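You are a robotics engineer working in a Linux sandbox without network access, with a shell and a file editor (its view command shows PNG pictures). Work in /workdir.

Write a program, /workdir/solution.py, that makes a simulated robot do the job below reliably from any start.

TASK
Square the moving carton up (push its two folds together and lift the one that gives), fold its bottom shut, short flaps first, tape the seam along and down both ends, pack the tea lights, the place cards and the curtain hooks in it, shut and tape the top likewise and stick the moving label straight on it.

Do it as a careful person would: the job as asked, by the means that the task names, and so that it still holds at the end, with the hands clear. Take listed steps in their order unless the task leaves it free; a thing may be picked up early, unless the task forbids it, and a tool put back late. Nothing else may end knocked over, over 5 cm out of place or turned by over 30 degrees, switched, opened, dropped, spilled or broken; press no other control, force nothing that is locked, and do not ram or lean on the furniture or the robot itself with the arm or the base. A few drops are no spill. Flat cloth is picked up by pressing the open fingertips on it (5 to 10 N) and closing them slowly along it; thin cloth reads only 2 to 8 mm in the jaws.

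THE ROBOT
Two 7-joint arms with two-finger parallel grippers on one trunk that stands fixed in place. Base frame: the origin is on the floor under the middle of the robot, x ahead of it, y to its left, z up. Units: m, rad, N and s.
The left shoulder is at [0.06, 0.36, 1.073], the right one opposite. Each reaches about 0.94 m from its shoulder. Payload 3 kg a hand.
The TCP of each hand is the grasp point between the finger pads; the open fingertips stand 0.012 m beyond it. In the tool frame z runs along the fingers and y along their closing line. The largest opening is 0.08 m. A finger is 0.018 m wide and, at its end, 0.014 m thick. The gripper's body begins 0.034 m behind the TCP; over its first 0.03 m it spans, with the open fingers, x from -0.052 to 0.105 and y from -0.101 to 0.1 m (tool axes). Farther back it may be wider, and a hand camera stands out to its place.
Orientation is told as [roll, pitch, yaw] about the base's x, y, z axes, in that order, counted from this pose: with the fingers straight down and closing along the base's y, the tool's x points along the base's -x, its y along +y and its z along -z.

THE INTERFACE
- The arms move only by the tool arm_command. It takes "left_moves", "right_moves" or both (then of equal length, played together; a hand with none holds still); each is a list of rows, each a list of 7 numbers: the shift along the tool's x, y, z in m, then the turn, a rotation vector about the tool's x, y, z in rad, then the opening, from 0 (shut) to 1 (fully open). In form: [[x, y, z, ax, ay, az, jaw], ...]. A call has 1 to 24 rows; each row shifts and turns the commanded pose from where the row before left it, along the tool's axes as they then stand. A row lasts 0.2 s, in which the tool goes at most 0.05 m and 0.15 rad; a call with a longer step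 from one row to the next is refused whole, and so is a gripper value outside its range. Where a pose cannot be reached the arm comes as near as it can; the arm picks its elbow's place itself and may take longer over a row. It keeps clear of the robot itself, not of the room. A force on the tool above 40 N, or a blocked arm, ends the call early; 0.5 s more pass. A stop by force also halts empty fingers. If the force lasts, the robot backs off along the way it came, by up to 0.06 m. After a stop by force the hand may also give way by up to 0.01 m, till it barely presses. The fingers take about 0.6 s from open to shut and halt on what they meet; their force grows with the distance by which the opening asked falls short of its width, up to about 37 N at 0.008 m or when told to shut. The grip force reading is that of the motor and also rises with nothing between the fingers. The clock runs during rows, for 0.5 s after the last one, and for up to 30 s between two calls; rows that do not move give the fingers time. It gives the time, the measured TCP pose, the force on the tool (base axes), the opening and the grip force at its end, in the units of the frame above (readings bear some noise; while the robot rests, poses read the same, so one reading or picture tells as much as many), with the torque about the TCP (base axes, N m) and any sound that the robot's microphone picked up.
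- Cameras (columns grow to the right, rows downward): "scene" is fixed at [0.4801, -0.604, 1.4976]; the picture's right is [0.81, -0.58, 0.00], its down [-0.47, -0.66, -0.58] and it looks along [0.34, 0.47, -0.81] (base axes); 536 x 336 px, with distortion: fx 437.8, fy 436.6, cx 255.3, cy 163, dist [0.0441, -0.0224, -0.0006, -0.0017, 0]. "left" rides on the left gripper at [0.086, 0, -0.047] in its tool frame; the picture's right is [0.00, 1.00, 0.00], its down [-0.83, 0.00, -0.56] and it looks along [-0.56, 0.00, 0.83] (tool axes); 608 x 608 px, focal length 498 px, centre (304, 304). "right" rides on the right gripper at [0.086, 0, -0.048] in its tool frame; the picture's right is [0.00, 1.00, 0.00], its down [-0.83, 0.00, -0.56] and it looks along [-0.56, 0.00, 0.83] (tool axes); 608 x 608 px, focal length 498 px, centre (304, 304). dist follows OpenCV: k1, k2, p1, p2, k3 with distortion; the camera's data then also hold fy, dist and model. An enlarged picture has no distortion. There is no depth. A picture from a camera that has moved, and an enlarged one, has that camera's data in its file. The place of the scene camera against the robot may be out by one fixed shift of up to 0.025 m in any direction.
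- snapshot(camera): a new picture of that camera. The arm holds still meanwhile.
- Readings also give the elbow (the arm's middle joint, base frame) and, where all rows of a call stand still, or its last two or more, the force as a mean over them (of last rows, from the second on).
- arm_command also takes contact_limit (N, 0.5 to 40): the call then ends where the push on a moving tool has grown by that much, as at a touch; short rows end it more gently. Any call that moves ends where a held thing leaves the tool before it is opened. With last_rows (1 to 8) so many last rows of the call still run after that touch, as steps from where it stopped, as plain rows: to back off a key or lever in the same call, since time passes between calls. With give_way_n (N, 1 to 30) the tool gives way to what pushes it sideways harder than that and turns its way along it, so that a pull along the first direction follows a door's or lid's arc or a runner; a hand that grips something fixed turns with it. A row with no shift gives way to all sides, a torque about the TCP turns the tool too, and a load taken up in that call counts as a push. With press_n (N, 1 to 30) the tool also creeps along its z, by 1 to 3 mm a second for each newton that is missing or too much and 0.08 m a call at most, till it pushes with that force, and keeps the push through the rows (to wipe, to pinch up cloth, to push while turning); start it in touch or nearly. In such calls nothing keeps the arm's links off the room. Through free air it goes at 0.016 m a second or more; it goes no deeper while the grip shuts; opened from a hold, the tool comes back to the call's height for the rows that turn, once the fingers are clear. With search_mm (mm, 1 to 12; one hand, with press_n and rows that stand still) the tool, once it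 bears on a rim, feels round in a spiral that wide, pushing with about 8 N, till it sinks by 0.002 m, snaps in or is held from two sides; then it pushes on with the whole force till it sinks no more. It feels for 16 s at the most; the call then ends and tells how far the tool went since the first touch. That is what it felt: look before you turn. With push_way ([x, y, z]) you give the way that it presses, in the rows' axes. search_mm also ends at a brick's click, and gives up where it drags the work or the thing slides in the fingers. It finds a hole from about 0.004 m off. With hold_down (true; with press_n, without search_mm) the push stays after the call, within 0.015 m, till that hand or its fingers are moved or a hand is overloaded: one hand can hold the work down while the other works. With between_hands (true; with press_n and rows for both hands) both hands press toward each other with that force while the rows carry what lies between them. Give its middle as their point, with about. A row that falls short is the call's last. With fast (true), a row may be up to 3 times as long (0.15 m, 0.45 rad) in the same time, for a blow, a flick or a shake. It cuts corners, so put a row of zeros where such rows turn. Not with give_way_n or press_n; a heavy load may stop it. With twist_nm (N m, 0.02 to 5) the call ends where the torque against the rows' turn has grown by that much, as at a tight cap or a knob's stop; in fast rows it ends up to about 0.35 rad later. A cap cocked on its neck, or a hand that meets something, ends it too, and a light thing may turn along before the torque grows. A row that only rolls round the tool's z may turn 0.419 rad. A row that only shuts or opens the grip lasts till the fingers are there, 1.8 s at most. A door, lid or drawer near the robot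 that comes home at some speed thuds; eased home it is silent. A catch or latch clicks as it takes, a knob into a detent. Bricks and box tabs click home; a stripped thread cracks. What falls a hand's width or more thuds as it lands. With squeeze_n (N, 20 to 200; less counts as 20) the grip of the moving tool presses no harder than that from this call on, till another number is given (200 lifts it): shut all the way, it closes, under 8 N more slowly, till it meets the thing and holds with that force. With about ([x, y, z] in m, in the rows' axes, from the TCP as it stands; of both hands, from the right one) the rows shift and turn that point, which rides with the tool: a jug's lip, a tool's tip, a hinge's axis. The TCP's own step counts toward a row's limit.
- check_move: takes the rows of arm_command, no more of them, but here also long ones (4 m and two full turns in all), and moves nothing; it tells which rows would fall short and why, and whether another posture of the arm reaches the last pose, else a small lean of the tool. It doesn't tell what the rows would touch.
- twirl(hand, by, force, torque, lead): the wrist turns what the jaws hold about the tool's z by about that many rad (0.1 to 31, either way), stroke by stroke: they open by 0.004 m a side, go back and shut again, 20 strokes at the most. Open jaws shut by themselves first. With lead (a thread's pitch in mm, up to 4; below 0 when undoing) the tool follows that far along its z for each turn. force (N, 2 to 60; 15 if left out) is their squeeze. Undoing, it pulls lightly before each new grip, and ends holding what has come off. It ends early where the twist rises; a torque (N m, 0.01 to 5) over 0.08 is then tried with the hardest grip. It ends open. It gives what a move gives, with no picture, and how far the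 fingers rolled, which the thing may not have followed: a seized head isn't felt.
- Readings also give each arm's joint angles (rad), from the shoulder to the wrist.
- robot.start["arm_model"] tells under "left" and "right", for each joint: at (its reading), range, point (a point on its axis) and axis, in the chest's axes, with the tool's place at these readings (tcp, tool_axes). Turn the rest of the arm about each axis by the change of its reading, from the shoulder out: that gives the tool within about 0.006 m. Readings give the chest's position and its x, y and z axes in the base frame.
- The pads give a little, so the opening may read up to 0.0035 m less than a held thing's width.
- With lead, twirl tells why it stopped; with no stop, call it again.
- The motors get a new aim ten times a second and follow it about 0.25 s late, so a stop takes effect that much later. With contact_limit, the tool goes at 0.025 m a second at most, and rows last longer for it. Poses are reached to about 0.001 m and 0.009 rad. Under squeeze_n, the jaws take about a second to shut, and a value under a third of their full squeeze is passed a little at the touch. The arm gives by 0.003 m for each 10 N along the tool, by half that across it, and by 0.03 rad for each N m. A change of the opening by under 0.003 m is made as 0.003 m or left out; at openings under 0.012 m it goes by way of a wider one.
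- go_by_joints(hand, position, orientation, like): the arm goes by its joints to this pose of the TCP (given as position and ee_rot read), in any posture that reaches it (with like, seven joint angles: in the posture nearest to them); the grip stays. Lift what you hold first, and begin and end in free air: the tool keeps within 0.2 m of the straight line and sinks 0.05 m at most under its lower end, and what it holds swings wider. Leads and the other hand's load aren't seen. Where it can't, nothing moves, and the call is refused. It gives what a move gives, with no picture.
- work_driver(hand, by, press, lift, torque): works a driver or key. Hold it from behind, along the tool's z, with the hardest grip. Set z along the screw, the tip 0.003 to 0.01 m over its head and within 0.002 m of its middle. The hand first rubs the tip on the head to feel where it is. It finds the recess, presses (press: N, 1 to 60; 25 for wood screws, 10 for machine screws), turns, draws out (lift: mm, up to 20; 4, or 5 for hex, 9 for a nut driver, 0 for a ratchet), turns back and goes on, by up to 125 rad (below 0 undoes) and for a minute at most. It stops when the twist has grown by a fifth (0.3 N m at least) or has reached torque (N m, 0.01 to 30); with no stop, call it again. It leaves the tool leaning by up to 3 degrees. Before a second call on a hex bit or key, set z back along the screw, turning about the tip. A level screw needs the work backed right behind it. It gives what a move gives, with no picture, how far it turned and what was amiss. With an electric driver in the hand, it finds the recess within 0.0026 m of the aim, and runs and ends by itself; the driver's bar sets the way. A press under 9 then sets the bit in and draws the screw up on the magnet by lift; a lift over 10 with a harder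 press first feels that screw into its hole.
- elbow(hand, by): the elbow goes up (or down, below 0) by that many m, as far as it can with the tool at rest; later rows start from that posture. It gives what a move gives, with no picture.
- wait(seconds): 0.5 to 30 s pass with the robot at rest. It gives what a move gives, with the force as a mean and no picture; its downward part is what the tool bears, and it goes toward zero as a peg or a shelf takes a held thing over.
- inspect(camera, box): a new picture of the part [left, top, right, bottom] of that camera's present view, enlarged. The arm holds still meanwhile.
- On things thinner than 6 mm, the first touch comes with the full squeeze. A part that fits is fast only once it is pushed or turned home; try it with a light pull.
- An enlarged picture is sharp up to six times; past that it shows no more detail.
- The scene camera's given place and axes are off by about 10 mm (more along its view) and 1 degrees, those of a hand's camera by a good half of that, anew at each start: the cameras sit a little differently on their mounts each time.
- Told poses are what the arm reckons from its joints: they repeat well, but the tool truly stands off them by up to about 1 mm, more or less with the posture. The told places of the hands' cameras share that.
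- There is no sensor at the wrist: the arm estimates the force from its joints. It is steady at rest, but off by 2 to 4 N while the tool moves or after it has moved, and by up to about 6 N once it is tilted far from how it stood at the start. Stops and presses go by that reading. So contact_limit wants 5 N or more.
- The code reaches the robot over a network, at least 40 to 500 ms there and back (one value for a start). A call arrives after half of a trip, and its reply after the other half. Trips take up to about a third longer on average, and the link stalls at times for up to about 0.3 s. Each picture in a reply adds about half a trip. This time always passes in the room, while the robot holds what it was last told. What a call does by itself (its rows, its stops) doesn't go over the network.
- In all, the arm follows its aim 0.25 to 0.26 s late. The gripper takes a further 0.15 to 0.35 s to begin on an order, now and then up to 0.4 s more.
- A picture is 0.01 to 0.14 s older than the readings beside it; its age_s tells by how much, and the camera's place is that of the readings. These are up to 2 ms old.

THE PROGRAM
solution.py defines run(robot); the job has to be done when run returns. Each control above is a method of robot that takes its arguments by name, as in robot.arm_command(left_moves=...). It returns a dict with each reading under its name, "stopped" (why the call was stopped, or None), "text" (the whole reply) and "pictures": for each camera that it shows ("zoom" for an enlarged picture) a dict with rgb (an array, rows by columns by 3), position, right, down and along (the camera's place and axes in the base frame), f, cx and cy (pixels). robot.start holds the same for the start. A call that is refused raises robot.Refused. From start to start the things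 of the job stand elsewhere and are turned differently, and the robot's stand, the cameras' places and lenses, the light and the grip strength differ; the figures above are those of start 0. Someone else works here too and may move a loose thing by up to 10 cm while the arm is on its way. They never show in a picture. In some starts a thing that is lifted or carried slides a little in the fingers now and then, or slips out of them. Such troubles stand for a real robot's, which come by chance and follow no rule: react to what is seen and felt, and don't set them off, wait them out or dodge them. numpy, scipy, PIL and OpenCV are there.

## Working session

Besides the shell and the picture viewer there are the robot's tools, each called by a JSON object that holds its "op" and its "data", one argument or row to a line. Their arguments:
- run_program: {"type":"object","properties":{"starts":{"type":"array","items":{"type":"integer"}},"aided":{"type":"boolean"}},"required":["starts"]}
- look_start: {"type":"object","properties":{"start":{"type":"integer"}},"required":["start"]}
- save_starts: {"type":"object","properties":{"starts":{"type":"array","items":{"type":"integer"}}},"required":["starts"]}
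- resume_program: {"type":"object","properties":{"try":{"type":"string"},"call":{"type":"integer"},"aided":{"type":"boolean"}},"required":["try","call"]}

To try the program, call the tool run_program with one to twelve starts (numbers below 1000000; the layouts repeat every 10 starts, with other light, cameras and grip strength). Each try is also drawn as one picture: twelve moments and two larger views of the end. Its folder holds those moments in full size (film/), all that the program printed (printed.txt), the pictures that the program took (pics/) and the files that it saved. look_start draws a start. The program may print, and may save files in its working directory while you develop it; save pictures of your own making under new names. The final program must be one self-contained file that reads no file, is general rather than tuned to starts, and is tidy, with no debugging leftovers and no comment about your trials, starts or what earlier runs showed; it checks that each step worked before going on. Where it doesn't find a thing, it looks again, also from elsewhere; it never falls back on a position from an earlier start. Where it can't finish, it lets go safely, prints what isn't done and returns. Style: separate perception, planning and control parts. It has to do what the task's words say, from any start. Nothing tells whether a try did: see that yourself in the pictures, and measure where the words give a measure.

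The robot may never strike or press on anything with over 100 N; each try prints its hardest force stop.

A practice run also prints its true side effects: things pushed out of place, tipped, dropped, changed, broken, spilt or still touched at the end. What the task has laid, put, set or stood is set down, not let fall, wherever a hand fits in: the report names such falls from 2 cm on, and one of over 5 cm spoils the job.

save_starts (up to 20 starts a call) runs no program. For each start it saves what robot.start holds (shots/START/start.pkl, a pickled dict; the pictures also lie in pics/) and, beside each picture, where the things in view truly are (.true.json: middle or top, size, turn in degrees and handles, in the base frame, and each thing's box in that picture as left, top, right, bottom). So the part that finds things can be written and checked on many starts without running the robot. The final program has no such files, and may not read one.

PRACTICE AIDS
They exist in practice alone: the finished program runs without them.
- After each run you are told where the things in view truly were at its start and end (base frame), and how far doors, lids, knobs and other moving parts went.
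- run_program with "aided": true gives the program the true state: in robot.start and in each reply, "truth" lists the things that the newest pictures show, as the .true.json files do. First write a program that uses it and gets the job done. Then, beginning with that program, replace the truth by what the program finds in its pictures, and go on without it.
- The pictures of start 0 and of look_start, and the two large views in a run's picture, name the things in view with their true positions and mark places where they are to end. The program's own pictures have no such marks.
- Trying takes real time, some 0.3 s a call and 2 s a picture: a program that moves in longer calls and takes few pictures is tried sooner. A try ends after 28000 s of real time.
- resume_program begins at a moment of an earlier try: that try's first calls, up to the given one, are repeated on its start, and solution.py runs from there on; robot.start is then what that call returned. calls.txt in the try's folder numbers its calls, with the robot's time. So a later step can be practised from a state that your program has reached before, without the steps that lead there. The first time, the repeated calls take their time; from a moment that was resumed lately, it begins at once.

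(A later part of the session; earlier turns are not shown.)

```bash
cd /workdir; cat dev/src/2_planning.py
```

```text
# ---------------------------------------------------------------------------
# Planning
# ---------------------------------------------------------------------------

GUN_GRIP = shift(-0.039, -0.190) @ pointing(-Z, -Y)
OVERFOLD, ROLLING_HEIGHT = 135, 0.245
TABLE_BOX = box_from(np.eye(4), (0, 2), (-1, 1), (0, TABLE))


def down(camera_side):
    """The tool with its fingertips at the origin, pointing down."""
    return pointing(-Z, camera_side) @ shift(z=-TIP)


def fingertips(face, x, y, height, lean=0.0, camera_side=Y):
    """The fingertips at a point over a face, the wrist leaning toward the face's +y."""
    return face @ shift(x, y, height) @ rx(-lean) @ down(camera_side)


def raised(pose, height):
    return shift(z=height) @ pose


def viewpoint(target, azimuth, pitch, distance):
    """The tool pose from which the hand's camera looks at a target."""
    camera = frame(target) @ rz(azimuth) @ ry(pitch) @ shift(-distance) @ ry(90) @ rz(90)
    return camera @ inv(CAMERA)


def reach_margin(hand, pose):
    """By how much the arm could stretch further at a pose."""
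    wrist = apply(pose, (0, 0, -0.21)) - SHOULDER[hand]
    along = wrist @ pose[:3, 2]
    return 0.719 - np.hypot(along, norm(wrist - along * pose[:3, 2]) - 0.088)


def vantage(hand, target, pitch=50, distance=0.5):
    """A viewpoint on the hand's own side, drawn back as far as the arm needs."""
    poses = [viewpoint(target, -55 * SIDE[hand], pitch, distance + extra) for extra in span(0, 0.2, 0.02)]
    return max(poses, key=lambda pose: min(reach_margin(hand, pose), 0.04))


def wrist_angle(hand, pose):
    """About where the last joint stands for a hand that points down."""
    back = SHOULDER[hand] - place(pose)
    return (heading(pose) - np.degrees(np.arctan2(back[1], back[0])) + 225) % 360 - 225


def wrist_can_turn(hand, pose):
    return -195 < wrist_angle(hand, pose) < 108


def turning_way(hand, start, goal):
    """Waypoints for a hand that points down, turning the way that its last joint allows."""
    turn = wrap(heading(goal) - heading(start))
    turn += 360 * round((wrist_angle(hand, goal) - wrist_angle(hand, start) - turn) / 360)
    unturned = goal.copy()
    unturned[:3, :3] = rz(-turn)[:3, :3] @ goal[:3, :3]
    way = [between(start, unturned, share) for share in (1 / 3, 2 / 3)]
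    return [frame(place(pose), rz(turn * share)[:3, :3] @ pose[:3, :3]) for pose, share in zip(way, (1 / 3, 2 / 3))] + [goal]


def skin(boxes, step=0.012):
    """Points on the surfaces of boxes."""
    points = []
    for box in boxes:
        half = np.array(box.size) / 2
        grid = np.stack(np.meshgrid(*(span(-h, h, step) for h in half)), axis=-1).reshape(-1, 3)
        points.append(apply(box.pose, grid[(np.abs(grid) > half - 1e-6).any(axis=1)]))
    return np.vstack(points)


def clearance(points, obstacles):
    middle = points.mean(axis=0)
    radius = norm(points - middle, axis=1).max()
    near = [box for box in obstacles if box.distance(middle) < radius + 0.05]
    return min([0.05] + [box.distance(points).min() for box in near])


def best_of(candidates, cost, margins):
    """The candidate whose cost plus shortfall of margins is least; margins come cheapest first."""
    best, least = None, np.inf
    for candidate in sorted(candidates, key=cost):
        total = cost(candidate)
        if total >= least:
            break
        for margin in margins(candidate):
            total += 1000 * min(margin, 0) ** 2 - min(margin, 0)
            if total >= least:
                break
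        else:
            best, least = candidate, total
    return best


# -- squaring up

def fold_grip(middle, length, rise, left_lean, right_lean, roll=0.0):
    """Both hands, each with an edge of its fingertips on one of the carton's two folds."""
    half = np.array([0, cos(rise), -sin(rise)]) * length / 2
    return {'left': middle @ ry(roll) @ frame(half) @ rx(-left_lean) @ down(Y) @ shift(FINGER),
            'right': middle @ frame(-half) @ ry(0.69 * roll) @ rx(right_lean) @ down(Y) @ shift(-FINGER)}


def flat_grip(flat, width, lift=0.0, height=0.0):
    """The hands at the folds of the flat carton, the right one lifted."""
    left, right = 0.0036 + height, 0.0078 + height + lift
    rise = np.degrees(np.arctan2(right - left, width))
    return fold_grip(flat @ shift(z=(left + right) / 2), np.hypot(width, right - left), rise, 9, 12)


def diagonal(corner):
    """The distance between the two folds at this angle between the walls."""
    return np.hypot(LENGTH + WIDTH * cos(corner), WIDTH * sin(corner))


def opening_path(flat, spot):
    """From the half-opened carton: lift it and push the folds on, well past square, since it springs back."""
    path = []
    for share, height, corner, rise, left_lean, right_lean in (
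            (0.0, 0.049, 48, 15, 9, 12), (0.0, 0.079, 51, 14, 9, 20), (0.2, 0.149, 54, 10, 20, 30),
            (0.6, 0.199, 59, 5, 40, 45), (1.0, 0.219, 66, 0, 60, 60), (1.0, 0.229, 85, 0, 88, 88),
            (1.0, ROLLING_HEIGHT, OVERFOLD, 0, 88, 88)):
        middle = between(flat, spot, share)
        middle[2, 3] = TABLE + height
        path.append(fold_grip(middle, diagonal(corner), rise, left_lean, right_lean))
    return path


def level_grip(spot, height, length, roll=90):
    """Both hands level at the folds; at a roll of 90 degrees the carton stands on its flaps."""
    return fold_grip(spot @ shift(z=height), length, 0, 88, 88, roll)


def plan_flat_place(flat, scene):
    """Where near its present place the flat carton can be opened."""
    obstacles, hand = scene.obstacles(), skin(hand_boxes(np.eye(4), 0.048))
    sheet = skin([box_from(np.eye(4), (-0.131, 0.131), (-FLAT_WIDTH / 2, FLAT_WIDTH / 2), (0.004, 0.004))])

    def moved(change):
        return shift(*change[:2]) @ flat @ rz(change[2])

    def margins(change):
        grips = [flat_grip(moved(change), width) for width in (FLAT_WIDTH + 0.011, 0.347)]
        yield moved(change)[0, 3] - scene.table_edge - 0.05
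        yield from (reach_margin(side, grips[1][side]) - 0.012 for side in HANDS)
        yield clearance(apply(moved(change), sheet), obstacles) - 0.006
        yield from (clearance(apply(grip[side], hand), obstacles) - 0.005 for grip in grips for side in HANDS)

    def cost(change):
        size = np.hypot(*change[:2]) + 0.002 * abs(change[2])
        return 0.05 * size + 0.003 * (size > 1e-6)

    changes = itertools.product(span(-0.16, 0.06, 0.01), span(-0.1, 0.1, 0.01), span(-25, 25, 5))
    return moved(best_of(changes, cost, margins))


def plan_standing_spot(work, scene):
    """Where the carton is set down with both hands level at its folds."""
    obstacles, hand = scene.obstacles(), skin(hand_boxes(np.eye(4), 0.048))
    footprint = skin([box_from(np.eye(4), (-0.185, 0.185), (-0.085, 0.085), (0.004, 0.004)),
                      box_from(np.eye(4), (-0.15, 0.15), (-0.14, 0.14), (0.004, 0.004))], 0.02)

    def spot(change):
        return shift(*change[:2]) @ frame(place(work)) @ rz(change[2])

    def margins(change):
        grips = [level_grip(spot(change), STANDING, length) for length in (diagonal(OVERFOLD), diagonal(90) + 0.012)]
        yield spot(change)[0, 3] - scene.table_edge - 0.07
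        yield from (reach_margin(side, grip[side]) - 0.015 for side in HANDS for grip in grips)
        yield clearance(apply(spot(change), footprint), obstacles) - 0.01
        yield from (clearance(apply(grip[side], hand), obstacles) - 0.015 for side in HANDS for grip in grips)

    changes = itertools.product(span(-0.04, 0.04, 0.02), span(-0.14, 0.1, 0.01), span(-10, 20, 5))
    return spot(best_of(changes, lambda c: 0.02 * np.hypot(*c[:2]) + 1e-4 * abs(c[2]), margins))


# -- flaps

def crease_path(carton, flap):
    """Shut fingertips that ride on a short flap's free edge and fold it in; they also pin the carton."""
    hinge = carton.wall(flap)[0] @ shift(z=SHORT_HINGE)
    axes = frame(axes=carton.pose[:3, :3]) @ rx(25) @ down(Y)

    def at(angle, radius=FLAP - 0.002):
        return frame(apply(hinge, (0, radius * sin(angle), radius * cos(angle) + 0.002 * sin(angle) + 0.006))) @ axes

    arc = [at(angle) for angle in span(carton.upper[flap], 100, 5)]
    above = raised(arc[0], carton.face[2, 3] + 0.15 - arc[0][2, 3])
    return [above, raised(arc[0], 0.009)], arc


def short_flap_hold(face, height=-0.001):
    """The open right hand on the free edges of both short flaps."""
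    return fingertips(face, 0, -0.004, height, -27)


def long_flap_push(face, hand, angle):
    """A nearly level hand on the outside of the long flap on its side."""
    radius = np.interp(angle, (0, 45, 60, 75), (0.074, 0.055, 0.052, 0.048))
    across = WIDTH / 2 + 0.001 - radius * sin(angle) + 0.002 * cos(angle)
    height = 0.002 + radius * cos(angle) + 0.010 * sin(angle)
    return fingertips(face, 0, SIDE[hand] * across, height, SIDE[hand] * np.interp(angle, (60, 88), (80, 70)))


def long_flap_press(face, angle, off=0.0):
    """The left hand's fingertips flat on the outside of the left long flap."""
    lean = max(90 - angle, 15)
    off += PLY / 2 + FINGER * sin(lean + angle - 90)
    return fingertips(face, 0, WIDTH / 2 - 0.062 * sin(angle) + off * cos(angle),
                      LONG_HINGE - FACE + 0.062 * cos(angle) + off * sin(angle), lean)


def beside_long_flap(face, hand):
    """The way of a hand from above to the outside of its long flap."""
    upright = long_flap_push(face, hand, 0)
    return [shift(0, SIDE[hand] * 0.05, 0.12) @ upright, shift(y=SIDE[hand] * 0.05) @ upright]


def long_flap_hold(face, angle, extra=0.0):
    """The left hand and its jaw across the seam at the near end, a finger on each long flap."""
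    pose = face @ shift(-0.075, 0, 0.008 + 0.067 * cos(angle) + extra) @ ry(-25) @ down(-X)
    return pose, min(1.0, (WIDTH + 0.002 - 0.134 * sin(angle)) / OPENING)


def side_hold(face, height):
    """The left hand on the left long flap, beside the path of the tape gun."""
    return fingertips(face, -0.02, 0.06, height + 0.003, 20)


def splay_grip(face, across, height):
    return {hand: fingertips(face, 0, SIDE[hand] * across, height, SIDE[hand] * 20, SIDE[hand] * Y)
            for hand in HANDS}


# -- taping

def gun_at(face, x, height, slant):
    """The gun over the seam, its roller at (x, height), the handle slanting up toward the robot."""
    return face @ shift(x, 0, height) @ ry(slant) @ frame(axes=np.column_stack([-Z, X, -Y]))


END = (LENGTH + PLY) / 2 + ROLLER_RADIUS
TOP = CLOSED - FACE + ROLLER_RADIUS
LEG = -0.043
UPRIGHT, LOW = 87.5, 25.5

# Stations of the roller (x, height, slant). They lie inside the carton by what the arm and the
# grip give, which is more across the handle than along it.
TAPE_START = END - 0.012, LEG, UPRIGHT
TAPE_OVER_FAR_END = (END - 0.012, TOP - 0.013, UPRIGHT), (END - 0.019, TOP - 0.005, UPRIGHT), (0.045, TOP - 0.005, UPRIGHT)
TAPE_ALONG = (0.02, TOP - 0.006, 80), (-0.02, TOP - 0.008, 60), (-0.07, TOP - 0.011, 35), (-0.105, TOP - 0.010, LOW)
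TAPE_DOWN_NEAR_END = (-END, TOP - 0.009, LOW), (-END, -0.008, LOW), (0.008 - END, -0.014, LOW), (0.008 - END, LEG, LOW)
TAPE_PARTING = (-END - 0.01, LEG, 35), (-END - 0.025, LEG + 0.01, 40), (-END - 0.025, 0.08, 40)


# -- turning over

def rolled(ground, roll, clear=0.0):
    """The carton rolled away from the robot over a place; at roll 0 its open flaps are down."""
    height = (LENGTH + PLY) / 2 * sin(roll) + max(STANDING * cos(roll), -CLOSED * cos(roll))
    return ground @ shift(z=height + clear) @ ry(roll)


def wall_grip(ground, roll, clear, gap, second=False):
    """Both hands level against the long walls, for the first or the second quarter turn."""
    spot = apply(rolled(ground, roll, clear), (-0.05, 0, -0.036 if second else 0.022))
    spin = roll - (180 if second else 45)
    lean = 13 * cos(spin)
    across = (WIDTH + PLY) / 2 + gap + FINGER * abs(sin(lean))
    return {hand: frame(spot, ground[:3, :3]) @ ry(spin) @ shift(y=side * across) @ rx(side * lean)
            @ pointing(-side * Y, Z) @ shift(z=-TIP) for hand, side in SIDE.items()}


# -- packing and labelling

PACK_LEAN, PACK_DEPTH = 15, 0.014


def in_carton(face, x, height, tilt=0.0, y=0.0):
    """The right hand inside the carton, the fingertips this far over its floor."""
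    return face @ shift(x, y, height - FACE - SHORT_HINGE + PLY / 2) @ ry(tilt) @ rx(PACK_LEAN) @ down(Y)


def stow_path(carton, name, under):
    """The way of a held pack into the carton: the tea lights to the near end, the others onto the middle."""
    rest = PACK_SIZES[name][2] - PACK_DEPTH
    if name == 'tea lights':
        stations = [(0, 0.093, 0), (-0.02, 0.063, 15), (-0.045, 0.048, 32), (-0.047, rest + 0.008, 32)]
    else:
        stations = [(0.002, 0.1, 0), (0.002, under + rest, 0)]
    hand, walls = skin(hand_boxes(np.eye(4), 0.06)), carton.boxes()[:8]
    y = max(span(-0.02, 0.01, 0.002),
            key=lambda y: min(0.008, clearance(apply(in_carton(carton.face, *stations[-1], y), hand), walls[2:4] + walls[6:]))
            - 0.01 * abs(y))
    return [in_carton(carton.face, *station, y) for station in [(0, 0.22, 0), *stations]]


def pack_grasp(pack, turn, lean, tilt=0.0, offset=0.0):
    """A grasp across a pack's width, the wrist leaning away from the camera."""
    top = pack.pose @ rz(turn) @ shift(offset, 0, pack.size[2] / 2 - PACK_DEPTH)
    return top @ rx(tilt) @ ry(-lean) @ down(X)


def plan_grasp(hand, pack, obstacles, leans, tilts=(0,)):
    """The plainest grasp of a pack that the arm reaches and that touches nothing else, or None."""
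    points = skin(hand_boxes(np.eye(4), pack.size[1] + 0.02))

    def margins(choice):
        pose = pack_grasp(pack, *choice)
        yield 0 if wrist_can_turn(hand, pose) else -1
        yield min(reach_margin(hand, pose), reach_margin(hand, raised(pose, 0.18))) - 0.015
        for height in span(0, 0.12, 0.03):
            yield clearance(apply(raised(pose, height), points), obstacles + [TABLE_BOX]) - 0.008

    def cost(choice):
        turn, lean, tilt, offset = choice
        return 1e-6 * abs(wrap(heading(pack.pose) + turn - 90)) + 2e-5 * abs(lean) + 1e-4 * abs(tilt) + 0.03 * abs(offset)

    choices = itertools.product((0, 180), leans, tilts, (0, -0.012, 0.012))
    choice = best_of(choices, cost, margins)
    return pack_grasp(pack, *choice) if min(margins(choice)) > -0.005 else None


def plan_relay(hand, pack, grasp, board, obstacles):
    """A free place on the board where a pack can be put so that the right hand gets at it."""
    held = inv(pack.pose) @ grasp
    points = skin(hand_boxes(np.eye(4), pack.size[1] + 0.02))

    def placed(spot):
        pose = board.pose @ shift(spot[0], spot[1], (BOARD_SIZE[2] + pack.size[2]) / 2) @ rz(spot[2])
        return Box(pose, pack.size)

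    def margins(spot):
        box = placed(spot)
        grasps = (hand, box.pose @ held), ('right', pack_grasp(box, 0 if spot[2] > 0 else 180, PACK_LEAN))
        yield from (0 if wrist_can_turn(*grasp) else -1 for grasp in grasps)
        yield from (reach_margin(side, raised(pose, height)) - 0.022 for side, pose in grasps for height in (0, 0.18))
        yield clearance(skin([box]), obstacles) - 0.015
        for (_, pose), height in itertools.product(grasps, span(0, 0.12, 0.04)):
            yield clearance(apply(raised(pose, height), points), obstacles) - 0.014

    spots = itertools.product(span(-0.145, -0.025, 0.01), span(-0.095, 0.045, 0.01), (90, -90, 60, -120))
    return placed(best_of(spots, lambda spot: 0.005 * (spot[0] + spot[1] + 1) + 2e-4 * (abs(spot[2]) != 90), margins))


def label_grip(surface, x, height):
    """The left hand at the near end of a label, one finger over it and one under it."""
    return surface @ shift(x, 0, height) @ ry(-40) @ down(Y)


def label_dab(surface, x, height):
    """The right hand's fingertips across a label."""
    return surface @ shift(x, 0, height + 0.003) @ rz(15) @ ry(20) @ down(X)


def plan_work_place(scene):
    """The place on the table where both arms can do every step on the carton."""
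    obstacles, hand = scene.obstacles(), skin(hand_boxes(np.eye(4), 0.04))
    body = skin([box_from(np.eye(4), (-0.13, 0.13), (-0.085, 0.085), (0.0, 0.05))], 0.02)
    bottom, top = (shift(z=height + FACE) for height in (STANDING, CLOSED))
    grips = [wall_grip(np.eye(4), roll, 0, 0.012, second) for roll, second in
             ((0, False), (90, False), (90, True), (135, True), (180, True))]
    poses = {'left': [long_flap_hold(top, 90)[0], side_hold(top, 0), long_flap_press(top, 90), splay_grip(top, 0.055, 0.06)['left'],
                      label_grip(top @ shift(y=0.04), 0.006, 0.09), *(grip['left'] for grip in grips)],
             'right': [gun_at(top, END + 0.012, LEG, UPRIGHT) @ GUN_GRIP, in_carton(top, -0.047, 0.037, 32),
                       gun_at(bottom, END + 0.012, 0.04, UPRIGHT) @ GUN_GRIP]}

    def ground(spot):
        return shift(*spot[:2], TABLE) @ rz(spot[2])

    def margins(spot):
        yield spot[0] - 0.085 - scene.table_edge
        reaches = [reach_margin(side, ground(spot) @ pose) for side in HANDS for pose in poses[side]]
        yield from (min(reach - 0.018, 0.25 * (reach - 0.045)) for reach in reaches)
        yield 2 * (clearance(apply(ground(spot), body), obstacles) - 0.045)
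        for grip in grips[2:]:
            yield from (2 * (clearance(apply(ground(spot) @ grip[side], hand), obstacles) - 0.01) for side in HANDS)

    spots = itertools.product(span(0.62, 0.74, 0.01), span(-0.4, -0.1, 0.01), span(-15, 10, 2.5))
    return ground(best_of(spots, lambda spot: 0.01 * np.hypot(spot[0] - 0.67, spot[1] + 0.22) + 2e-5 * abs(spot[2]),
                          margins))
```

```bash
cd /workdir; cat dev/src/3_control.py dev/src/4_job.py
```

```text
# ---------------------------------------------------------------------------
# Control
# ---------------------------------------------------------------------------

class Trouble(Exception):
    """A step did not go as planned."""


class Arms:
    """Moves the hands along waypoints and tells when they do not get there."""

    ZERO_AXES = np.diag([-1.0, 1.0, -1.0])
    ROWS_PER_CALL = 24

    def __init__(self, robot):
        self.robot = robot
        self.reply = robot.start
        self.posture = {hand: list(robot.start[hand + '_joint angles']) for hand in HANDS}
        self.aim = {hand: self.pose(hand) for hand in HANDS}
        self.jaw = {hand: min(1.0, self.gap(hand) / OPENING) for hand in HANDS}
        self.adrift = set()
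        self.heard = ''

    def pose(self, hand):
        turn = Rotation.from_euler('xyz', self.reply[hand + '_ee_rot']).as_matrix()
        return frame(self.reply[hand + '_position'], turn @ self.ZERO_AXES)

    def gap(self, hand):
        return self.reply[hand + '_finger_gap']

    def force(self, hand):
        return np.array(self.reply[hand + '_force'], float)

    def take(self, reply):
        self.reply = reply
        self.heard += ' '.join(line for line in reply['text'].splitlines() if 'heard' in line)
        return reply

    def listen(self):
        """The sounds since the last call of this method."""
        heard, self.heard = self.heard, ''
        return heard

    def _rows(self, paths, speed, turn_speed):
        """Rows that lead each hand through its waypoints, the hands keeping in step."""
        rows = {hand: [] for hand in paths}
        for index in range(max(map(len, paths.values()))):
            legs = {}
            for hand, path in paths.items():
                goal = path[min(index, len(path) - 1)]
                goal, jaw = goal if isinstance(goal, tuple) else (goal, self.jaw[hand])
                legs[hand] = self.aim[hand], goal, self.jaw[hand], jaw
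                self.aim[hand], self.jaw[hand] = goal, jaw
            count = max(1, *(int(np.ceil(max(np.divide(apart(*leg[:2]), (speed, turn_speed)))))
                             for leg in legs.values()))
            for hand, (start, goal, first_jaw, jaw) in legs.items():
                step = (place(goal) - place(start)) / count
                turn = turn_between(start, goal) / count
                for row in range(count):
                    axes = between(start, goal, row / count)[:3, :3]
                    opening = first_jaw + (jaw - first_jaw) * (row + 1) / count
                    rows[hand].append([*(step @ axes), *turn, np.clip(opening, 0, 1)])
        return rows

    def move(self, left=None, right=None, speed=0.045, turn_speed=8.0, hold=0, jaws=None, slack=0.005, **options):
        """Follow waypoints, each a pose or (pose, jaw); the speeds are per row.

        With a contact_limit it returns whether a touch ended the move. Any other
        stop, and a hand that falls short, raise Trouble.
        """
        paths = {hand: path if isinstance(path, list) else [path]
                 for hand, path in zip(HANDS, (left, right)) if path is not None}
        for hand, jaw in (jaws or {}).items():
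            self.jaw[hand] = jaw
            paths.setdefault(hand, [self.aim[hand]])
        rows = self._rows(paths, speed, turn_speed)
        for hand in rows:
            rows[hand] = np.array(rows[hand] + [[0] * 6 + [self.jaw[hand]]] * hold, float)
        count = len(next(iter(rows.values())))
        for part in np.array_split(np.arange(count), -(-count // self.ROWS_PER_CALL)):
            moves = {hand + '_moves': rows[hand][part].tolist() for hand in rows}
            stopped = self.take(self.robot.arm_command(**moves, **options))['stopped']
            if stopped:
                self._settle(rows)
                if 'contact_limit' in options and 'contact' in stopped:
                    return True
                raise Trouble(f'the arm stopped: {stopped}')
        for hand in self.adrift & set(rows):
            self.aim[hand] = self.pose(hand)
            self.adrift.remove(hand)
        if 'press_n' in options:
            self._settle(rows)
        for hand in rows:
            distance, angle = apart(self.pose(hand), self.aim[hand])
            load = norm(self.force(hand))
            if distance > slack + 0.0008 * load or angle > 600 * slack + 0.4 * load:
                self._settle([hand])
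                raise Trouble(f'the {hand} hand fell short by {distance:.3f} m and {angle:.0f} degrees')
        return False

    def together(self, grips, **options):
        """Move both hands through waypoints that give a pose for each."""
        self.move(*([grip[hand] for grip in grips] for hand in HANDS), **options)

    def _settle(self, hands):
        """Go on from where the hands stand; since a load shifts them, do so once more after the next move."""
        for hand in hands:
            self.aim[hand] = self.pose(hand)
            self.adrift.add(hand)

    def trim(self):
        """With both hands at rest in free air, take up what they stand off their aims."""
        self.aim = {hand: self.pose(hand) for hand in HANDS}

    def grip(self, hand, jaw):
        """Open or shut the fingers and tell the gap that they come to."""
        self.move(jaws={hand: jaw}, hold=3)
        return self.gap(hand)

    def swing(self, hand, pose):
        """Go to a pose in free air by the joints, in the arm's usual posture."""
        angles = Rotation.from_matrix(pose[:3, :3] @ self.ZERO_AXES).as_euler('xyz')
        try:
            self.take(self.robot.go_by_joints(hand=hand, position=place(pose).tolist(),
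                                              orientation=angles.tolist(), like=self.posture[hand]))
        except self.robot.Refused as refusal:
            raise Trouble(f'the {hand} arm cannot get there: {refusal}') from refusal
        if self.reply['stopped']:
            self._settle([hand])
            raise Trouble(f'the arm stopped: {self.reply["stopped"]}')
        self.aim[hand] = pose
        self.adrift.discard(hand)

    def wait(self, seconds):
        self.take(self.robot.wait(seconds=seconds))

    def picture(self, hand):
        return self.robot.snapshot(camera=hand)['pictures'][hand]


# ---------------------------------------------------------------------------
# The job
# ---------------------------------------------------------------------------

SURVEY = [{'left': ((0.76, 0.10, 0.76), 0, 58, 0.52), 'right': ((0.76, -0.42, 0.76), -35, 55, 0.48)},
          {'left': ((0.76, 0.12, 0.76), 40, 55, 0.45), 'right': ((0.78, -0.34, 0.76), 0, 56, 0.55)},
          {'left': ((0.74, 0.02, 0.76), -50, 70, 0.46), 'right': ((0.74, -0.25, 0.76), 50, 70, 0.48)},
          {'left': ((0.86, -0.05, 0.80), -20, 45, 0.52), 'right': ((0.86, -0.28, 0.80), 20, 45, 0.52)},
          {'left': ((0.78, -0.05, 0.76), -55, 44, 0.55), 'right': ((0.78, -0.25, 0.76), 55, 44, 0.55)}]
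ASIDE = shift(0.45, 0.5, 1.15) @ down(-X)
SPLAYED = {LEFT: -28, RIGHT: -28}
SETTING_TIME = 20  # s: a fold that is held springs back less


class Job:
    def __init__(self, robot):
        self.arms = Arms(robot)
        self.mount = {hand: np.eye(4) for hand in HANDS}
        self.scene = self.flat = self.carton = self.work = None
        self.packed = []

    def steps(self):
        return [('look round', self.survey),
                ('square the carton up', self.square_up),
                ('turn the carton to the working place', self.turn_to_work),
                ('fold the bottom shut', self.fold_flaps),
                ('tape the bottom', self.tape),
                ('turn the carton over', self.turn_over),
                ('spread the long flaps', self.splay),
                ('pack the three packs', self.pack),
                ('fold the top shut', self.fold_flaps),
                ('tape the top', self.tape),
                ('stick the label on', self.label)]

    # -- looking

    def look(self, *hands):
        state = {hand: (self.arms.pose(hand), self.arms.gap(hand)) for hand in HANDS}
        return [View(self.arms.picture(hand), hand, state, self.mount[hand]) for hand in hands or HANDS]

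    def lookout(self, hand, height=0.14):
        """Where a hand waits, with the working place in view."""
        return vantage(hand, place(self.work) + height * Z, 47)

    def park(self, *hands):
        for hand in hands or HANDS:
            self.arms.swing(hand, self.lookout(hand))

    def see_carton(self, *hands, guess=None):
        self.carton = find_carton(self.look(*hands), guess or self.carton)
        return self.carton

    def survey(self):
        views = []
        for spots in SURVEY:
            self.arms.together([{hand: viewpoint(*spots[hand]) for hand in HANDS}], hold=1)
            views += self.look()
        self.mount, _ = calibrate(views)
        for view in views:
            view.remount(self.mount[view.hand])
        self.scene, self.flat = find_scene(views), find_flat(views, None)
        self.work = plan_work_place(self.scene)

    # -- squaring up

    def see_flat(self):
        self.arms.together([{hand: vantage(hand, place(self.flat), 52, 0.52) for hand in HANDS}],
                           jaws=dict.fromkeys(HANDS, 1.0), hold=1)
        self.flat = find_flat(self.look(), self.flat)

    def drag_flat(self, goal):
        press = shift(z=0.014) @ down(-X)
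        self.arms.move(right=[raised(self.flat @ press, 0.15), raised(self.flat @ press, 0.02)])
        self.arms.move(right=self.flat @ press, speed=0.005, hold=6, press_n=8)
        held = inv(self.flat) @ self.arms.aim['right']
        self.arms.move(right=goal @ held, speed=0.008, turn_speed=2.5, press_n=8)
        self.arms.move(right=raised(self.arms.aim['right'], 0.15))
        self.flat = goal

    def square_up(self):
        arms = self.arms
        self.see_flat()
        for _ in range(3):
            goal = plan_flat_place(self.flat, self.scene)
            if np.allclose(goal, self.flat):
                break
            self.drag_flat(goal)
            self.see_flat()
        flat, wide = self.flat, FLAT_WIDTH + 0.011
        arms.together([flat_grip(flat, wide + 0.01, height=0.14), flat_grip(flat, wide, height=0.016)],
                      jaws={'left': 0.6, 'right': 0.0}, hold=3)
        arms.trim()
        arms.together([flat_grip(flat, wide)], speed=0.008)
        arms.together([flat_grip(flat, 0.347)], speed=0.003)
        arms.together([flat_grip(flat, 0.347, lift=0.085)], speed=0.003)
        spot = plan_standing_spot(self.work, self.scene)
        path = opening_path(flat, spot)
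        arms.together(path[:6], speed=0.012, turn_speed=4.5)
        arms.together(path[6:], speed=0.008)
        firm = diagonal(OVERFOLD) - 0.009
        arms.together([level_grip(spot, ROLLING_HEIGHT, firm, 0)], speed=0.003, hold=2)
        arms.together([level_grip(spot, ROLLING_HEIGHT, firm, roll) for roll in span(10, 90, 10)], turn_speed=5)
        arms.together([level_grip(spot, STANDING + 0.003, firm)], speed=0.012, hold=2)
        arms.together([level_grip(spot, STANDING + 0.001, diagonal(90) + 0.012)], speed=0.008, hold=2)
        arms.together([level_grip(spot, STANDING + 0.2, diagonal(90) + 0.03, 60)], slack=0.05)
        self.park()
        self.see_carton(guess=Carton(spot @ shift(z=STANDING) @ rz(54)))

    def turn_to_work(self, slack=0.012):
        arms = self.arms
        for _ in range(3):
            carton, goal = self.carton, self.work @ shift(z=STANDING)
            distance, angle = apart(carton.pose, goal)
            if distance < slack and angle < 300 * slack:
                return
            grip = carton.flap_box(RIGHT).pose @ shift(z=0.015) @ down(-X)
            arms.move(right=[raised(grip, 0.09), grip], jaws={'right': 0.5})
            arms.grip('right', 0.0)
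            held = inv(carton.pose) @ grip
            arms.move(right=[between(carton.pose, goal, share) @ held for share in span(0, 1, 0.15)],
                      speed=0.015, turn_speed=4.5, hold=2)
            arms.grip('right', 0.5)
            arms.move(right=raised(arms.aim['right'], 0.1))
            self.park('right')
            self.see_carton(guess=replace(carton, pose=goal))
        raise Trouble('the carton does not stay at the working place')

    # -- flaps

    def crease(self, flap):
        approach, arc = crease_path(self.carton, flap)
        self.arms.move(right=approach, jaws={'right': 0.0})
        self.arms.move(right=arc, speed=0.008)
        self.arms.wait(SETTING_TIME)
        self.arms.move(right=raised(arc[-1], 0.15), speed=0.025)
        self.park('right')
        self.see_carton(guess=self.carton.folded({flap: 59}))

    def tuck_short_flaps(self):
        """Hold the short flaps down and catch them under the left long flap."""
        arms, face = self.arms, self.carton.face
        arms.move(right=[short_flap_hold(face, 0.15), short_flap_hold(face, 0.06)], jaws={'right': 1.0})
        arms.move(right=short_flap_hold(face), speed=0.008, hold=2)
        face = self.see_carton('left', guess=self.carton.folded({NEAR: 90, FAR: 90})).face
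        approach = beside_long_flap(face, 'left')
        arms.move(left=approach, jaws={'left': 0.0})
        arms.move(left=[long_flap_push(face, 'left', angle) for angle in span(self.carton.upper[LEFT] - 10, 75, 5)], speed=0.008)
        arms.wait(SETTING_TIME)
        arms.move(left=[long_flap_push(face, 'left', 45), long_flap_push(face, 'left', 20), *approach[::-1]], speed=0.02)
        arms.move(right=[fingertips(face, 0, -0.015, 0.03, -27), fingertips(face, 0, -0.025, 0.15, -27)], speed=0.02)
        self.park()
        self.see_carton(guess=self.carton.folded({NEAR: 86, FAR: 86, LEFT: 38}))

    def fold_long_flaps(self):
        """Press the left long flap flat, which holds the carton, and push the right one over."""
        arms, face = self.arms, self.carton.face
        press = [long_flap_press(face, angle) for angle in span(self.carton.upper[LEFT], 90, 5)]
        above = [raised(long_flap_press(face, self.carton.upper[LEFT], 0.03), 0.08),
                 long_flap_press(face, self.carton.upper[LEFT], 0.015)]
        arms.move(left=above, jaws={'left': 0.6})
        arms.move(left=press + [long_flap_press(face, 90, -0.0025)], speed=0.006, hold=2)
        approach = beside_long_flap(face, 'right')
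        arms.move(right=approach, jaws={'right': 0.0})
        arms.move(right=[long_flap_push(face, 'right', angle) for angle in span(self.carton.upper[RIGHT] - 10, 88, 5)], speed=0.008)
        arms.wait(SETTING_TIME)
        arms.move(right=[long_flap_push(face, 'right', angle) for angle in (60, 45, 25)] + approach[::-1], speed=0.02)
        arms.move(left=press[::-2] + above[::-1], speed=0.015)
        self.park()
        self.see_carton(guess=self.carton.folded({LEFT: 50, RIGHT: 50}))

    def fold_flaps(self):
        for flap in (FAR, NEAR):
            self.crease(flap)
        if not self.packed:
            self.turn_to_work(0.025)
        self.tuck_short_flaps()
        if not self.packed:
            self.turn_to_work(0.02)
        self.fold_long_flaps()

    # -- taping

    def take_gun(self):
        arms = self.arms
        grip = self.scene.gun @ GUN_GRIP
        arms.move(right=viewpoint(apply(self.scene.gun, (-0.05, -0.13, 0)), heading(self.scene.gun) + 90, 58, 0.36),
                  jaws={'right': 0.8}, hold=1)
        self.scene.gun = find_gun(self.look('right'), self.scene.gun)
        grip = self.scene.gun @ GUN_GRIP
        arms.move(right=[raised(grip, 0.15), raised(grip, 0.05)])
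        arms.move(right=grip, speed=0.02)
        arms.grip('right', 0.0)
        arms.move(right=raised(grip, 0.02), speed=0.005)
        arms.move(right=raised(grip, 0.2), speed=0.025)

    def put_gun_back(self, held):
        arms = self.arms
        home = self.scene.gun @ held
        arms.move(right=[raised(home, 0.26), raised(home, 0.025)], speed=0.03, turn_speed=6)
        arms.move(right=raised(home, -0.002), speed=0.005, hold=2)
        arms.grip('right', 0.7)
        arms.move(right=raised(home, 0.22))

    def tape(self):
        arms = self.arms
        self.take_gun()
        held, face = GUN_GRIP, self.carton.face

        def gun(x, height, slant):
            return gun_at(face, x, height, slant) @ held

        arms.move(right=[shift(y=-0.15) @ gun(0.08, 0.12, 40), gun(END + 0.012, 0.08, 75),
                         gun(END + 0.012, 0.04, UPRIGHT)], speed=0.03, turn_speed=6, hold=1)
        views = self.look('left')
        held = inv(find_gun(views, arms.pose('right') @ inv(held), carried=True)) @ arms.pose('right')
        self.carton = find_carton(views, self.carton)
        face = self.carton.face
        first = min(self.carton.upper[LEFT], self.carton.upper[RIGHT], 42)
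        arms.move(left=[shift(y=0.08) @ long_flap_hold(face, first, 0.07)[0], long_flap_hold(face, first, 0.05),
                        long_flap_hold(face, first, 0.012)])
        arms.move(left=[long_flap_hold(face, angle) for angle in span(first, 90, 8)] + [long_flap_hold(face, 90, -0.008)],
                  speed=0.005, hold=2)
        arms.move(right=[gun(END + 0.012, 0.04, UPRIGHT), gun(END + 0.01, LEG, UPRIGHT)], speed=0.02)
        arms.move(right=gun(*TAPE_START), speed=0.003, hold=3)
        arms.move(right=[gun(*station) for station in TAPE_OVER_FAR_END], speed=0.004, hold=2)
        arms.move(left=[long_flap_hold(face, 90, 0.05), shift(y=0.1) @ long_flap_hold(face, 90, 0.12)[0]], speed=0.03)
        self.park('left')
        face = self.see_carton('left', guess=self.carton.folded(dict.fromkeys(FLAPS, 90))).face
        arms.move(left=[shift(y=0.08) @ side_hold(face, 0.1), side_hold(face, 0.02)], jaws={'left': 1.0})
        arms.move(left=side_hold(face, -0.004), speed=0.005, hold=2)
        for station in TAPE_ALONG + TAPE_DOWN_NEAR_END:
            arms.move(right=gun(*station), speed=0.005, hold=2)
        arms.move(right=[gun(*station) for station in TAPE_PARTING], speed=0.012, hold=2)
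        arms.move(left=[side_hold(face, 0.03), shift(y=0.08) @ side_hold(face, 0.1)])
        self.park('left')
        arms.move(right=shift(y=-0.2) @ gun(0.0, 0.06, 40), speed=0.03)
        self.put_gun_back(held)
        self.park('right')
        self.see_carton()

    # -- turning over

    def turn_over(self):
        arms, work = self.arms, self.work
        ground = self.carton.pose @ shift(z=-STANDING)
        arms.together([wall_grip(ground, 0, 0.1, 0.04), wall_grip(ground, 0, 0, 0.03), wall_grip(ground, 0, 0, 0.008)],
                      jaws=dict.fromkeys(HANDS, 0.5))
        arms.together([wall_grip(ground, 0, 0, -0.006)], speed=0.005, hold=2)
        arms.together([wall_grip(ground, 0, 0.012, -0.006), wall_grip(work, 0, 0.012, -0.006)], speed=0.01)
        arms.together([wall_grip(work, roll, 0.012, -0.006) for roll in span(10, 90, 10)] + [wall_grip(work, 90, 0, -0.006)],
                      speed=0.01, turn_speed=6, hold=2)
        arms.together([wall_grip(work, 90, 0, 0.012)], speed=0.01)
        arms.together([wall_grip(work, 90, 0, 0.012, True)])
        arms.together([wall_grip(work, 90, 0, -0.006, True)], speed=0.005, hold=2)
        arms.together([wall_grip(work, roll, 0.012, -0.006, True) for roll in span(90, 180, 10)], speed=0.01, turn_speed=6)
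        arms.together([wall_grip(work, 180, 0, -0.006, True)], speed=0.005, hold=2)
        arms.together([wall_grip(work, 180, 0, 0.02, True)], speed=0.01)
        arms.together([wall_grip(work, 180, 0.18, 0.04, True)])
        self.park()
        self.see_carton(guess=Carton(work @ shift(z=CLOSED), self.carton.corner, lower=(90,) * 4))

    # -- packing

    def splay(self):
        self.bring_near('tea lights')
        arms, face = self.arms, self.carton.face
        arms.together([splay_grip(face, 0.1, 0.16), splay_grip(face, 0.055, 0.11), splay_grip(face, 0.055, 0.06)],
                      jaws=dict.fromkeys(HANDS, 0.0))
        arms.together([splay_grip(face, *spot) for spot in ((0.08, 0.06), (0.10, 0.056), (0.115, 0.048), (0.128, 0.036))],
                      speed=0.01, hold=2)
        arms.together([splay_grip(face, 0.10, 0.06), splay_grip(face, 0.10, 0.16)], speed=0.02)
        self.park()
        self.see_carton(guess=self.carton.folded(SPLAYED))

    def grasp_for(self, hand, name, carton=None):
        obstacles = self.scene.obstacles(without=name) + (carton or self.carton).boxes()
        if hand == 'right':
            return plan_grasp(hand, self.scene.packs[name], obstacles, (PACK_LEAN,))
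        return plan_grasp(hand, self.scene.packs[name], obstacles, (0, 15, -15, 25, -25), (0, 8, -8))

    def pick(self, hand, name):
        arms = self.arms
        grasp = self.grasp_for(hand, name)
        jaw = (PACK_SIZES[name][1] + 0.02) / OPENING
        if hand == 'right':
            arms.swing('left', ASIDE)
        arms.swing(hand, raised(grasp, 0.22))
        arms.move(**{hand: raised(grasp, 0.085)}, jaws={hand: 1.0}, hold=1)
        self.scene.packs[name] = find_pack(self.look(hand), name, self.scene.packs[name])
        grasp = self.grasp_for(hand, name)
        arms.move(**{hand: [(raised(grasp, 0.04), jaw), grasp]}, speed=0.015)
        arms.grip(hand, 0.0)
        return grasp

    def bring_near(self, name):
        """If the right hand cannot take a pack from beside the spread flaps, put it where it can."""
        arms, splayed = self.arms, self.carton.folded(SPLAYED)
        if self.grasp_for('right', name, splayed) is not None:
            return
        hand = 'left' if self.grasp_for('left', name) is not None else 'right'
        grasp = self.pick(hand, name)
        pack = self.scene.packs[name]
        obstacles = self.scene.obstacles(without=name)[1:] + splayed.boxes()
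        goal = plan_relay(hand, pack, grasp, self.scene.board, obstacles)
        there = goal.pose @ inv(pack.pose) @ grasp
        above = raised(grasp, 0.11)
        arms.move(**{hand: [above, *turning_way(hand, above, raised(there, 0.11)), raised(there, 0.015)]},
                  speed=0.025, turn_speed=7)
        arms.move(**{hand: there}, speed=0.005, hold=1)
        arms.grip(hand, (pack.size[1] + 0.02) / OPENING)
        arms.move(**{hand: raised(there, 0.2)})
        self.scene.packs[name] = goal
        self.park(*HANDS[::-1] if hand == 'right' else ['left'])

    def pack(self):
        arms = self.arms
        for name in PACK_SIZES:
            self.bring_near(name)
            grasp = self.pick('right', name)
            under = PACK_SIZES['place cards'][2] - 0.002 if 'place cards' in self.packed else 0
            path = stow_path(self.carton, name, under)
            above = grasp.copy()
            above[2, 3] = path[0][2, 3]
            arms.move(right=[above, *turning_way('right', above, path[0])], speed=0.03, turn_speed=6)
            arms.move(right=path[1:], speed=0.01, turn_speed=4.5, hold=1)
            arms.grip('right', (PACK_SIZES[name][1] + 0.009) / OPENING)
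            arms.move(right=[path[-1] @ shift(z=-0.018), *path[-3::-1]], speed=0.015, turn_speed=6)
            del self.scene.packs[name]
            self.packed.append(name)
            self.park()
            self.see_carton()

    # -- labelling

    def label(self):
        arms = self.arms
        arms.move(left=viewpoint(place(self.scene.label), -20, 52, 0.3), jaws={'left': 1.0}, hold=1)
        self.scene.label = find_label(self.look('left'), self.scene.label)
        end = self.scene.label @ shift(-LABEL_SIZE[0] / 2)
        arms.move(left=[label_grip(end, -0.025, 0.1), label_grip(end, -0.025, 0)], jaws={'left': 0.35})
        arms.move(left=label_grip(end, 0.011, 0), speed=0.01)
        arms.move(left=(label_grip(end, 0.011, 0.006), 0.0), speed=0.002, hold=3)
        arms.move(left=label_grip(end, 0.011 + 0.072, 0.12), speed=0.005)
        surface = self.carton.face @ shift(0, 0.04, CLOSED - FACE)
        arms.move(left=[label_grip(end, 0.0, 0.2), label_grip(surface, 0.006, 0.14), label_grip(surface, 0.006, 0.095)],
                  speed=0.025, hold=2)
        self.look('right')
        arms.swing('right', label_dab(surface @ shift(y=-0.2), 0.08, 0.12))
        arms.move(left=[label_grip(surface, *spot) for spot in ((0.006, 0.085), (-0.02, 0.064), (-0.033, 0.032), (-0.038, 0.02))],
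                  speed=0.005, hold=2)
        arms.move(right=[label_dab(surface, 0.07, 0.06), label_dab(surface, 0.03, 0.01)], jaws={'right': 0.4}, speed=0.03)
        arms.move(right=label_dab(surface, 0.03, -0.004), speed=0.004, hold=2)
        arms.move(left=[(label_grip(surface, -0.037, 0.026), 0.1), (label_grip(surface, -0.036, 0.03), 0.2)], speed=0.005, hold=3)
        arms.move(left=label_grip(surface, -0.065, 0.03), speed=0.003)
        arms.move(left=[shift(y=0.15) @ label_grip(surface, -0.065, 0.04), shift(y=0.22) @ label_grip(surface, -0.065, 0.14)], speed=0.03)
        self.park('left')
        for x in (0.045, 0.015, -0.015, -0.045):
            arms.move(right=[raised(arms.aim['right'], 0.012), label_dab(surface, x, 0.008)], speed=0.015)
            arms.move(right=label_dab(surface, x, -0.004), speed=0.004, hold=1)
        arms.move(right=raised(arms.aim['right'], 0.15))
        self.park('right')
        self.look()
```

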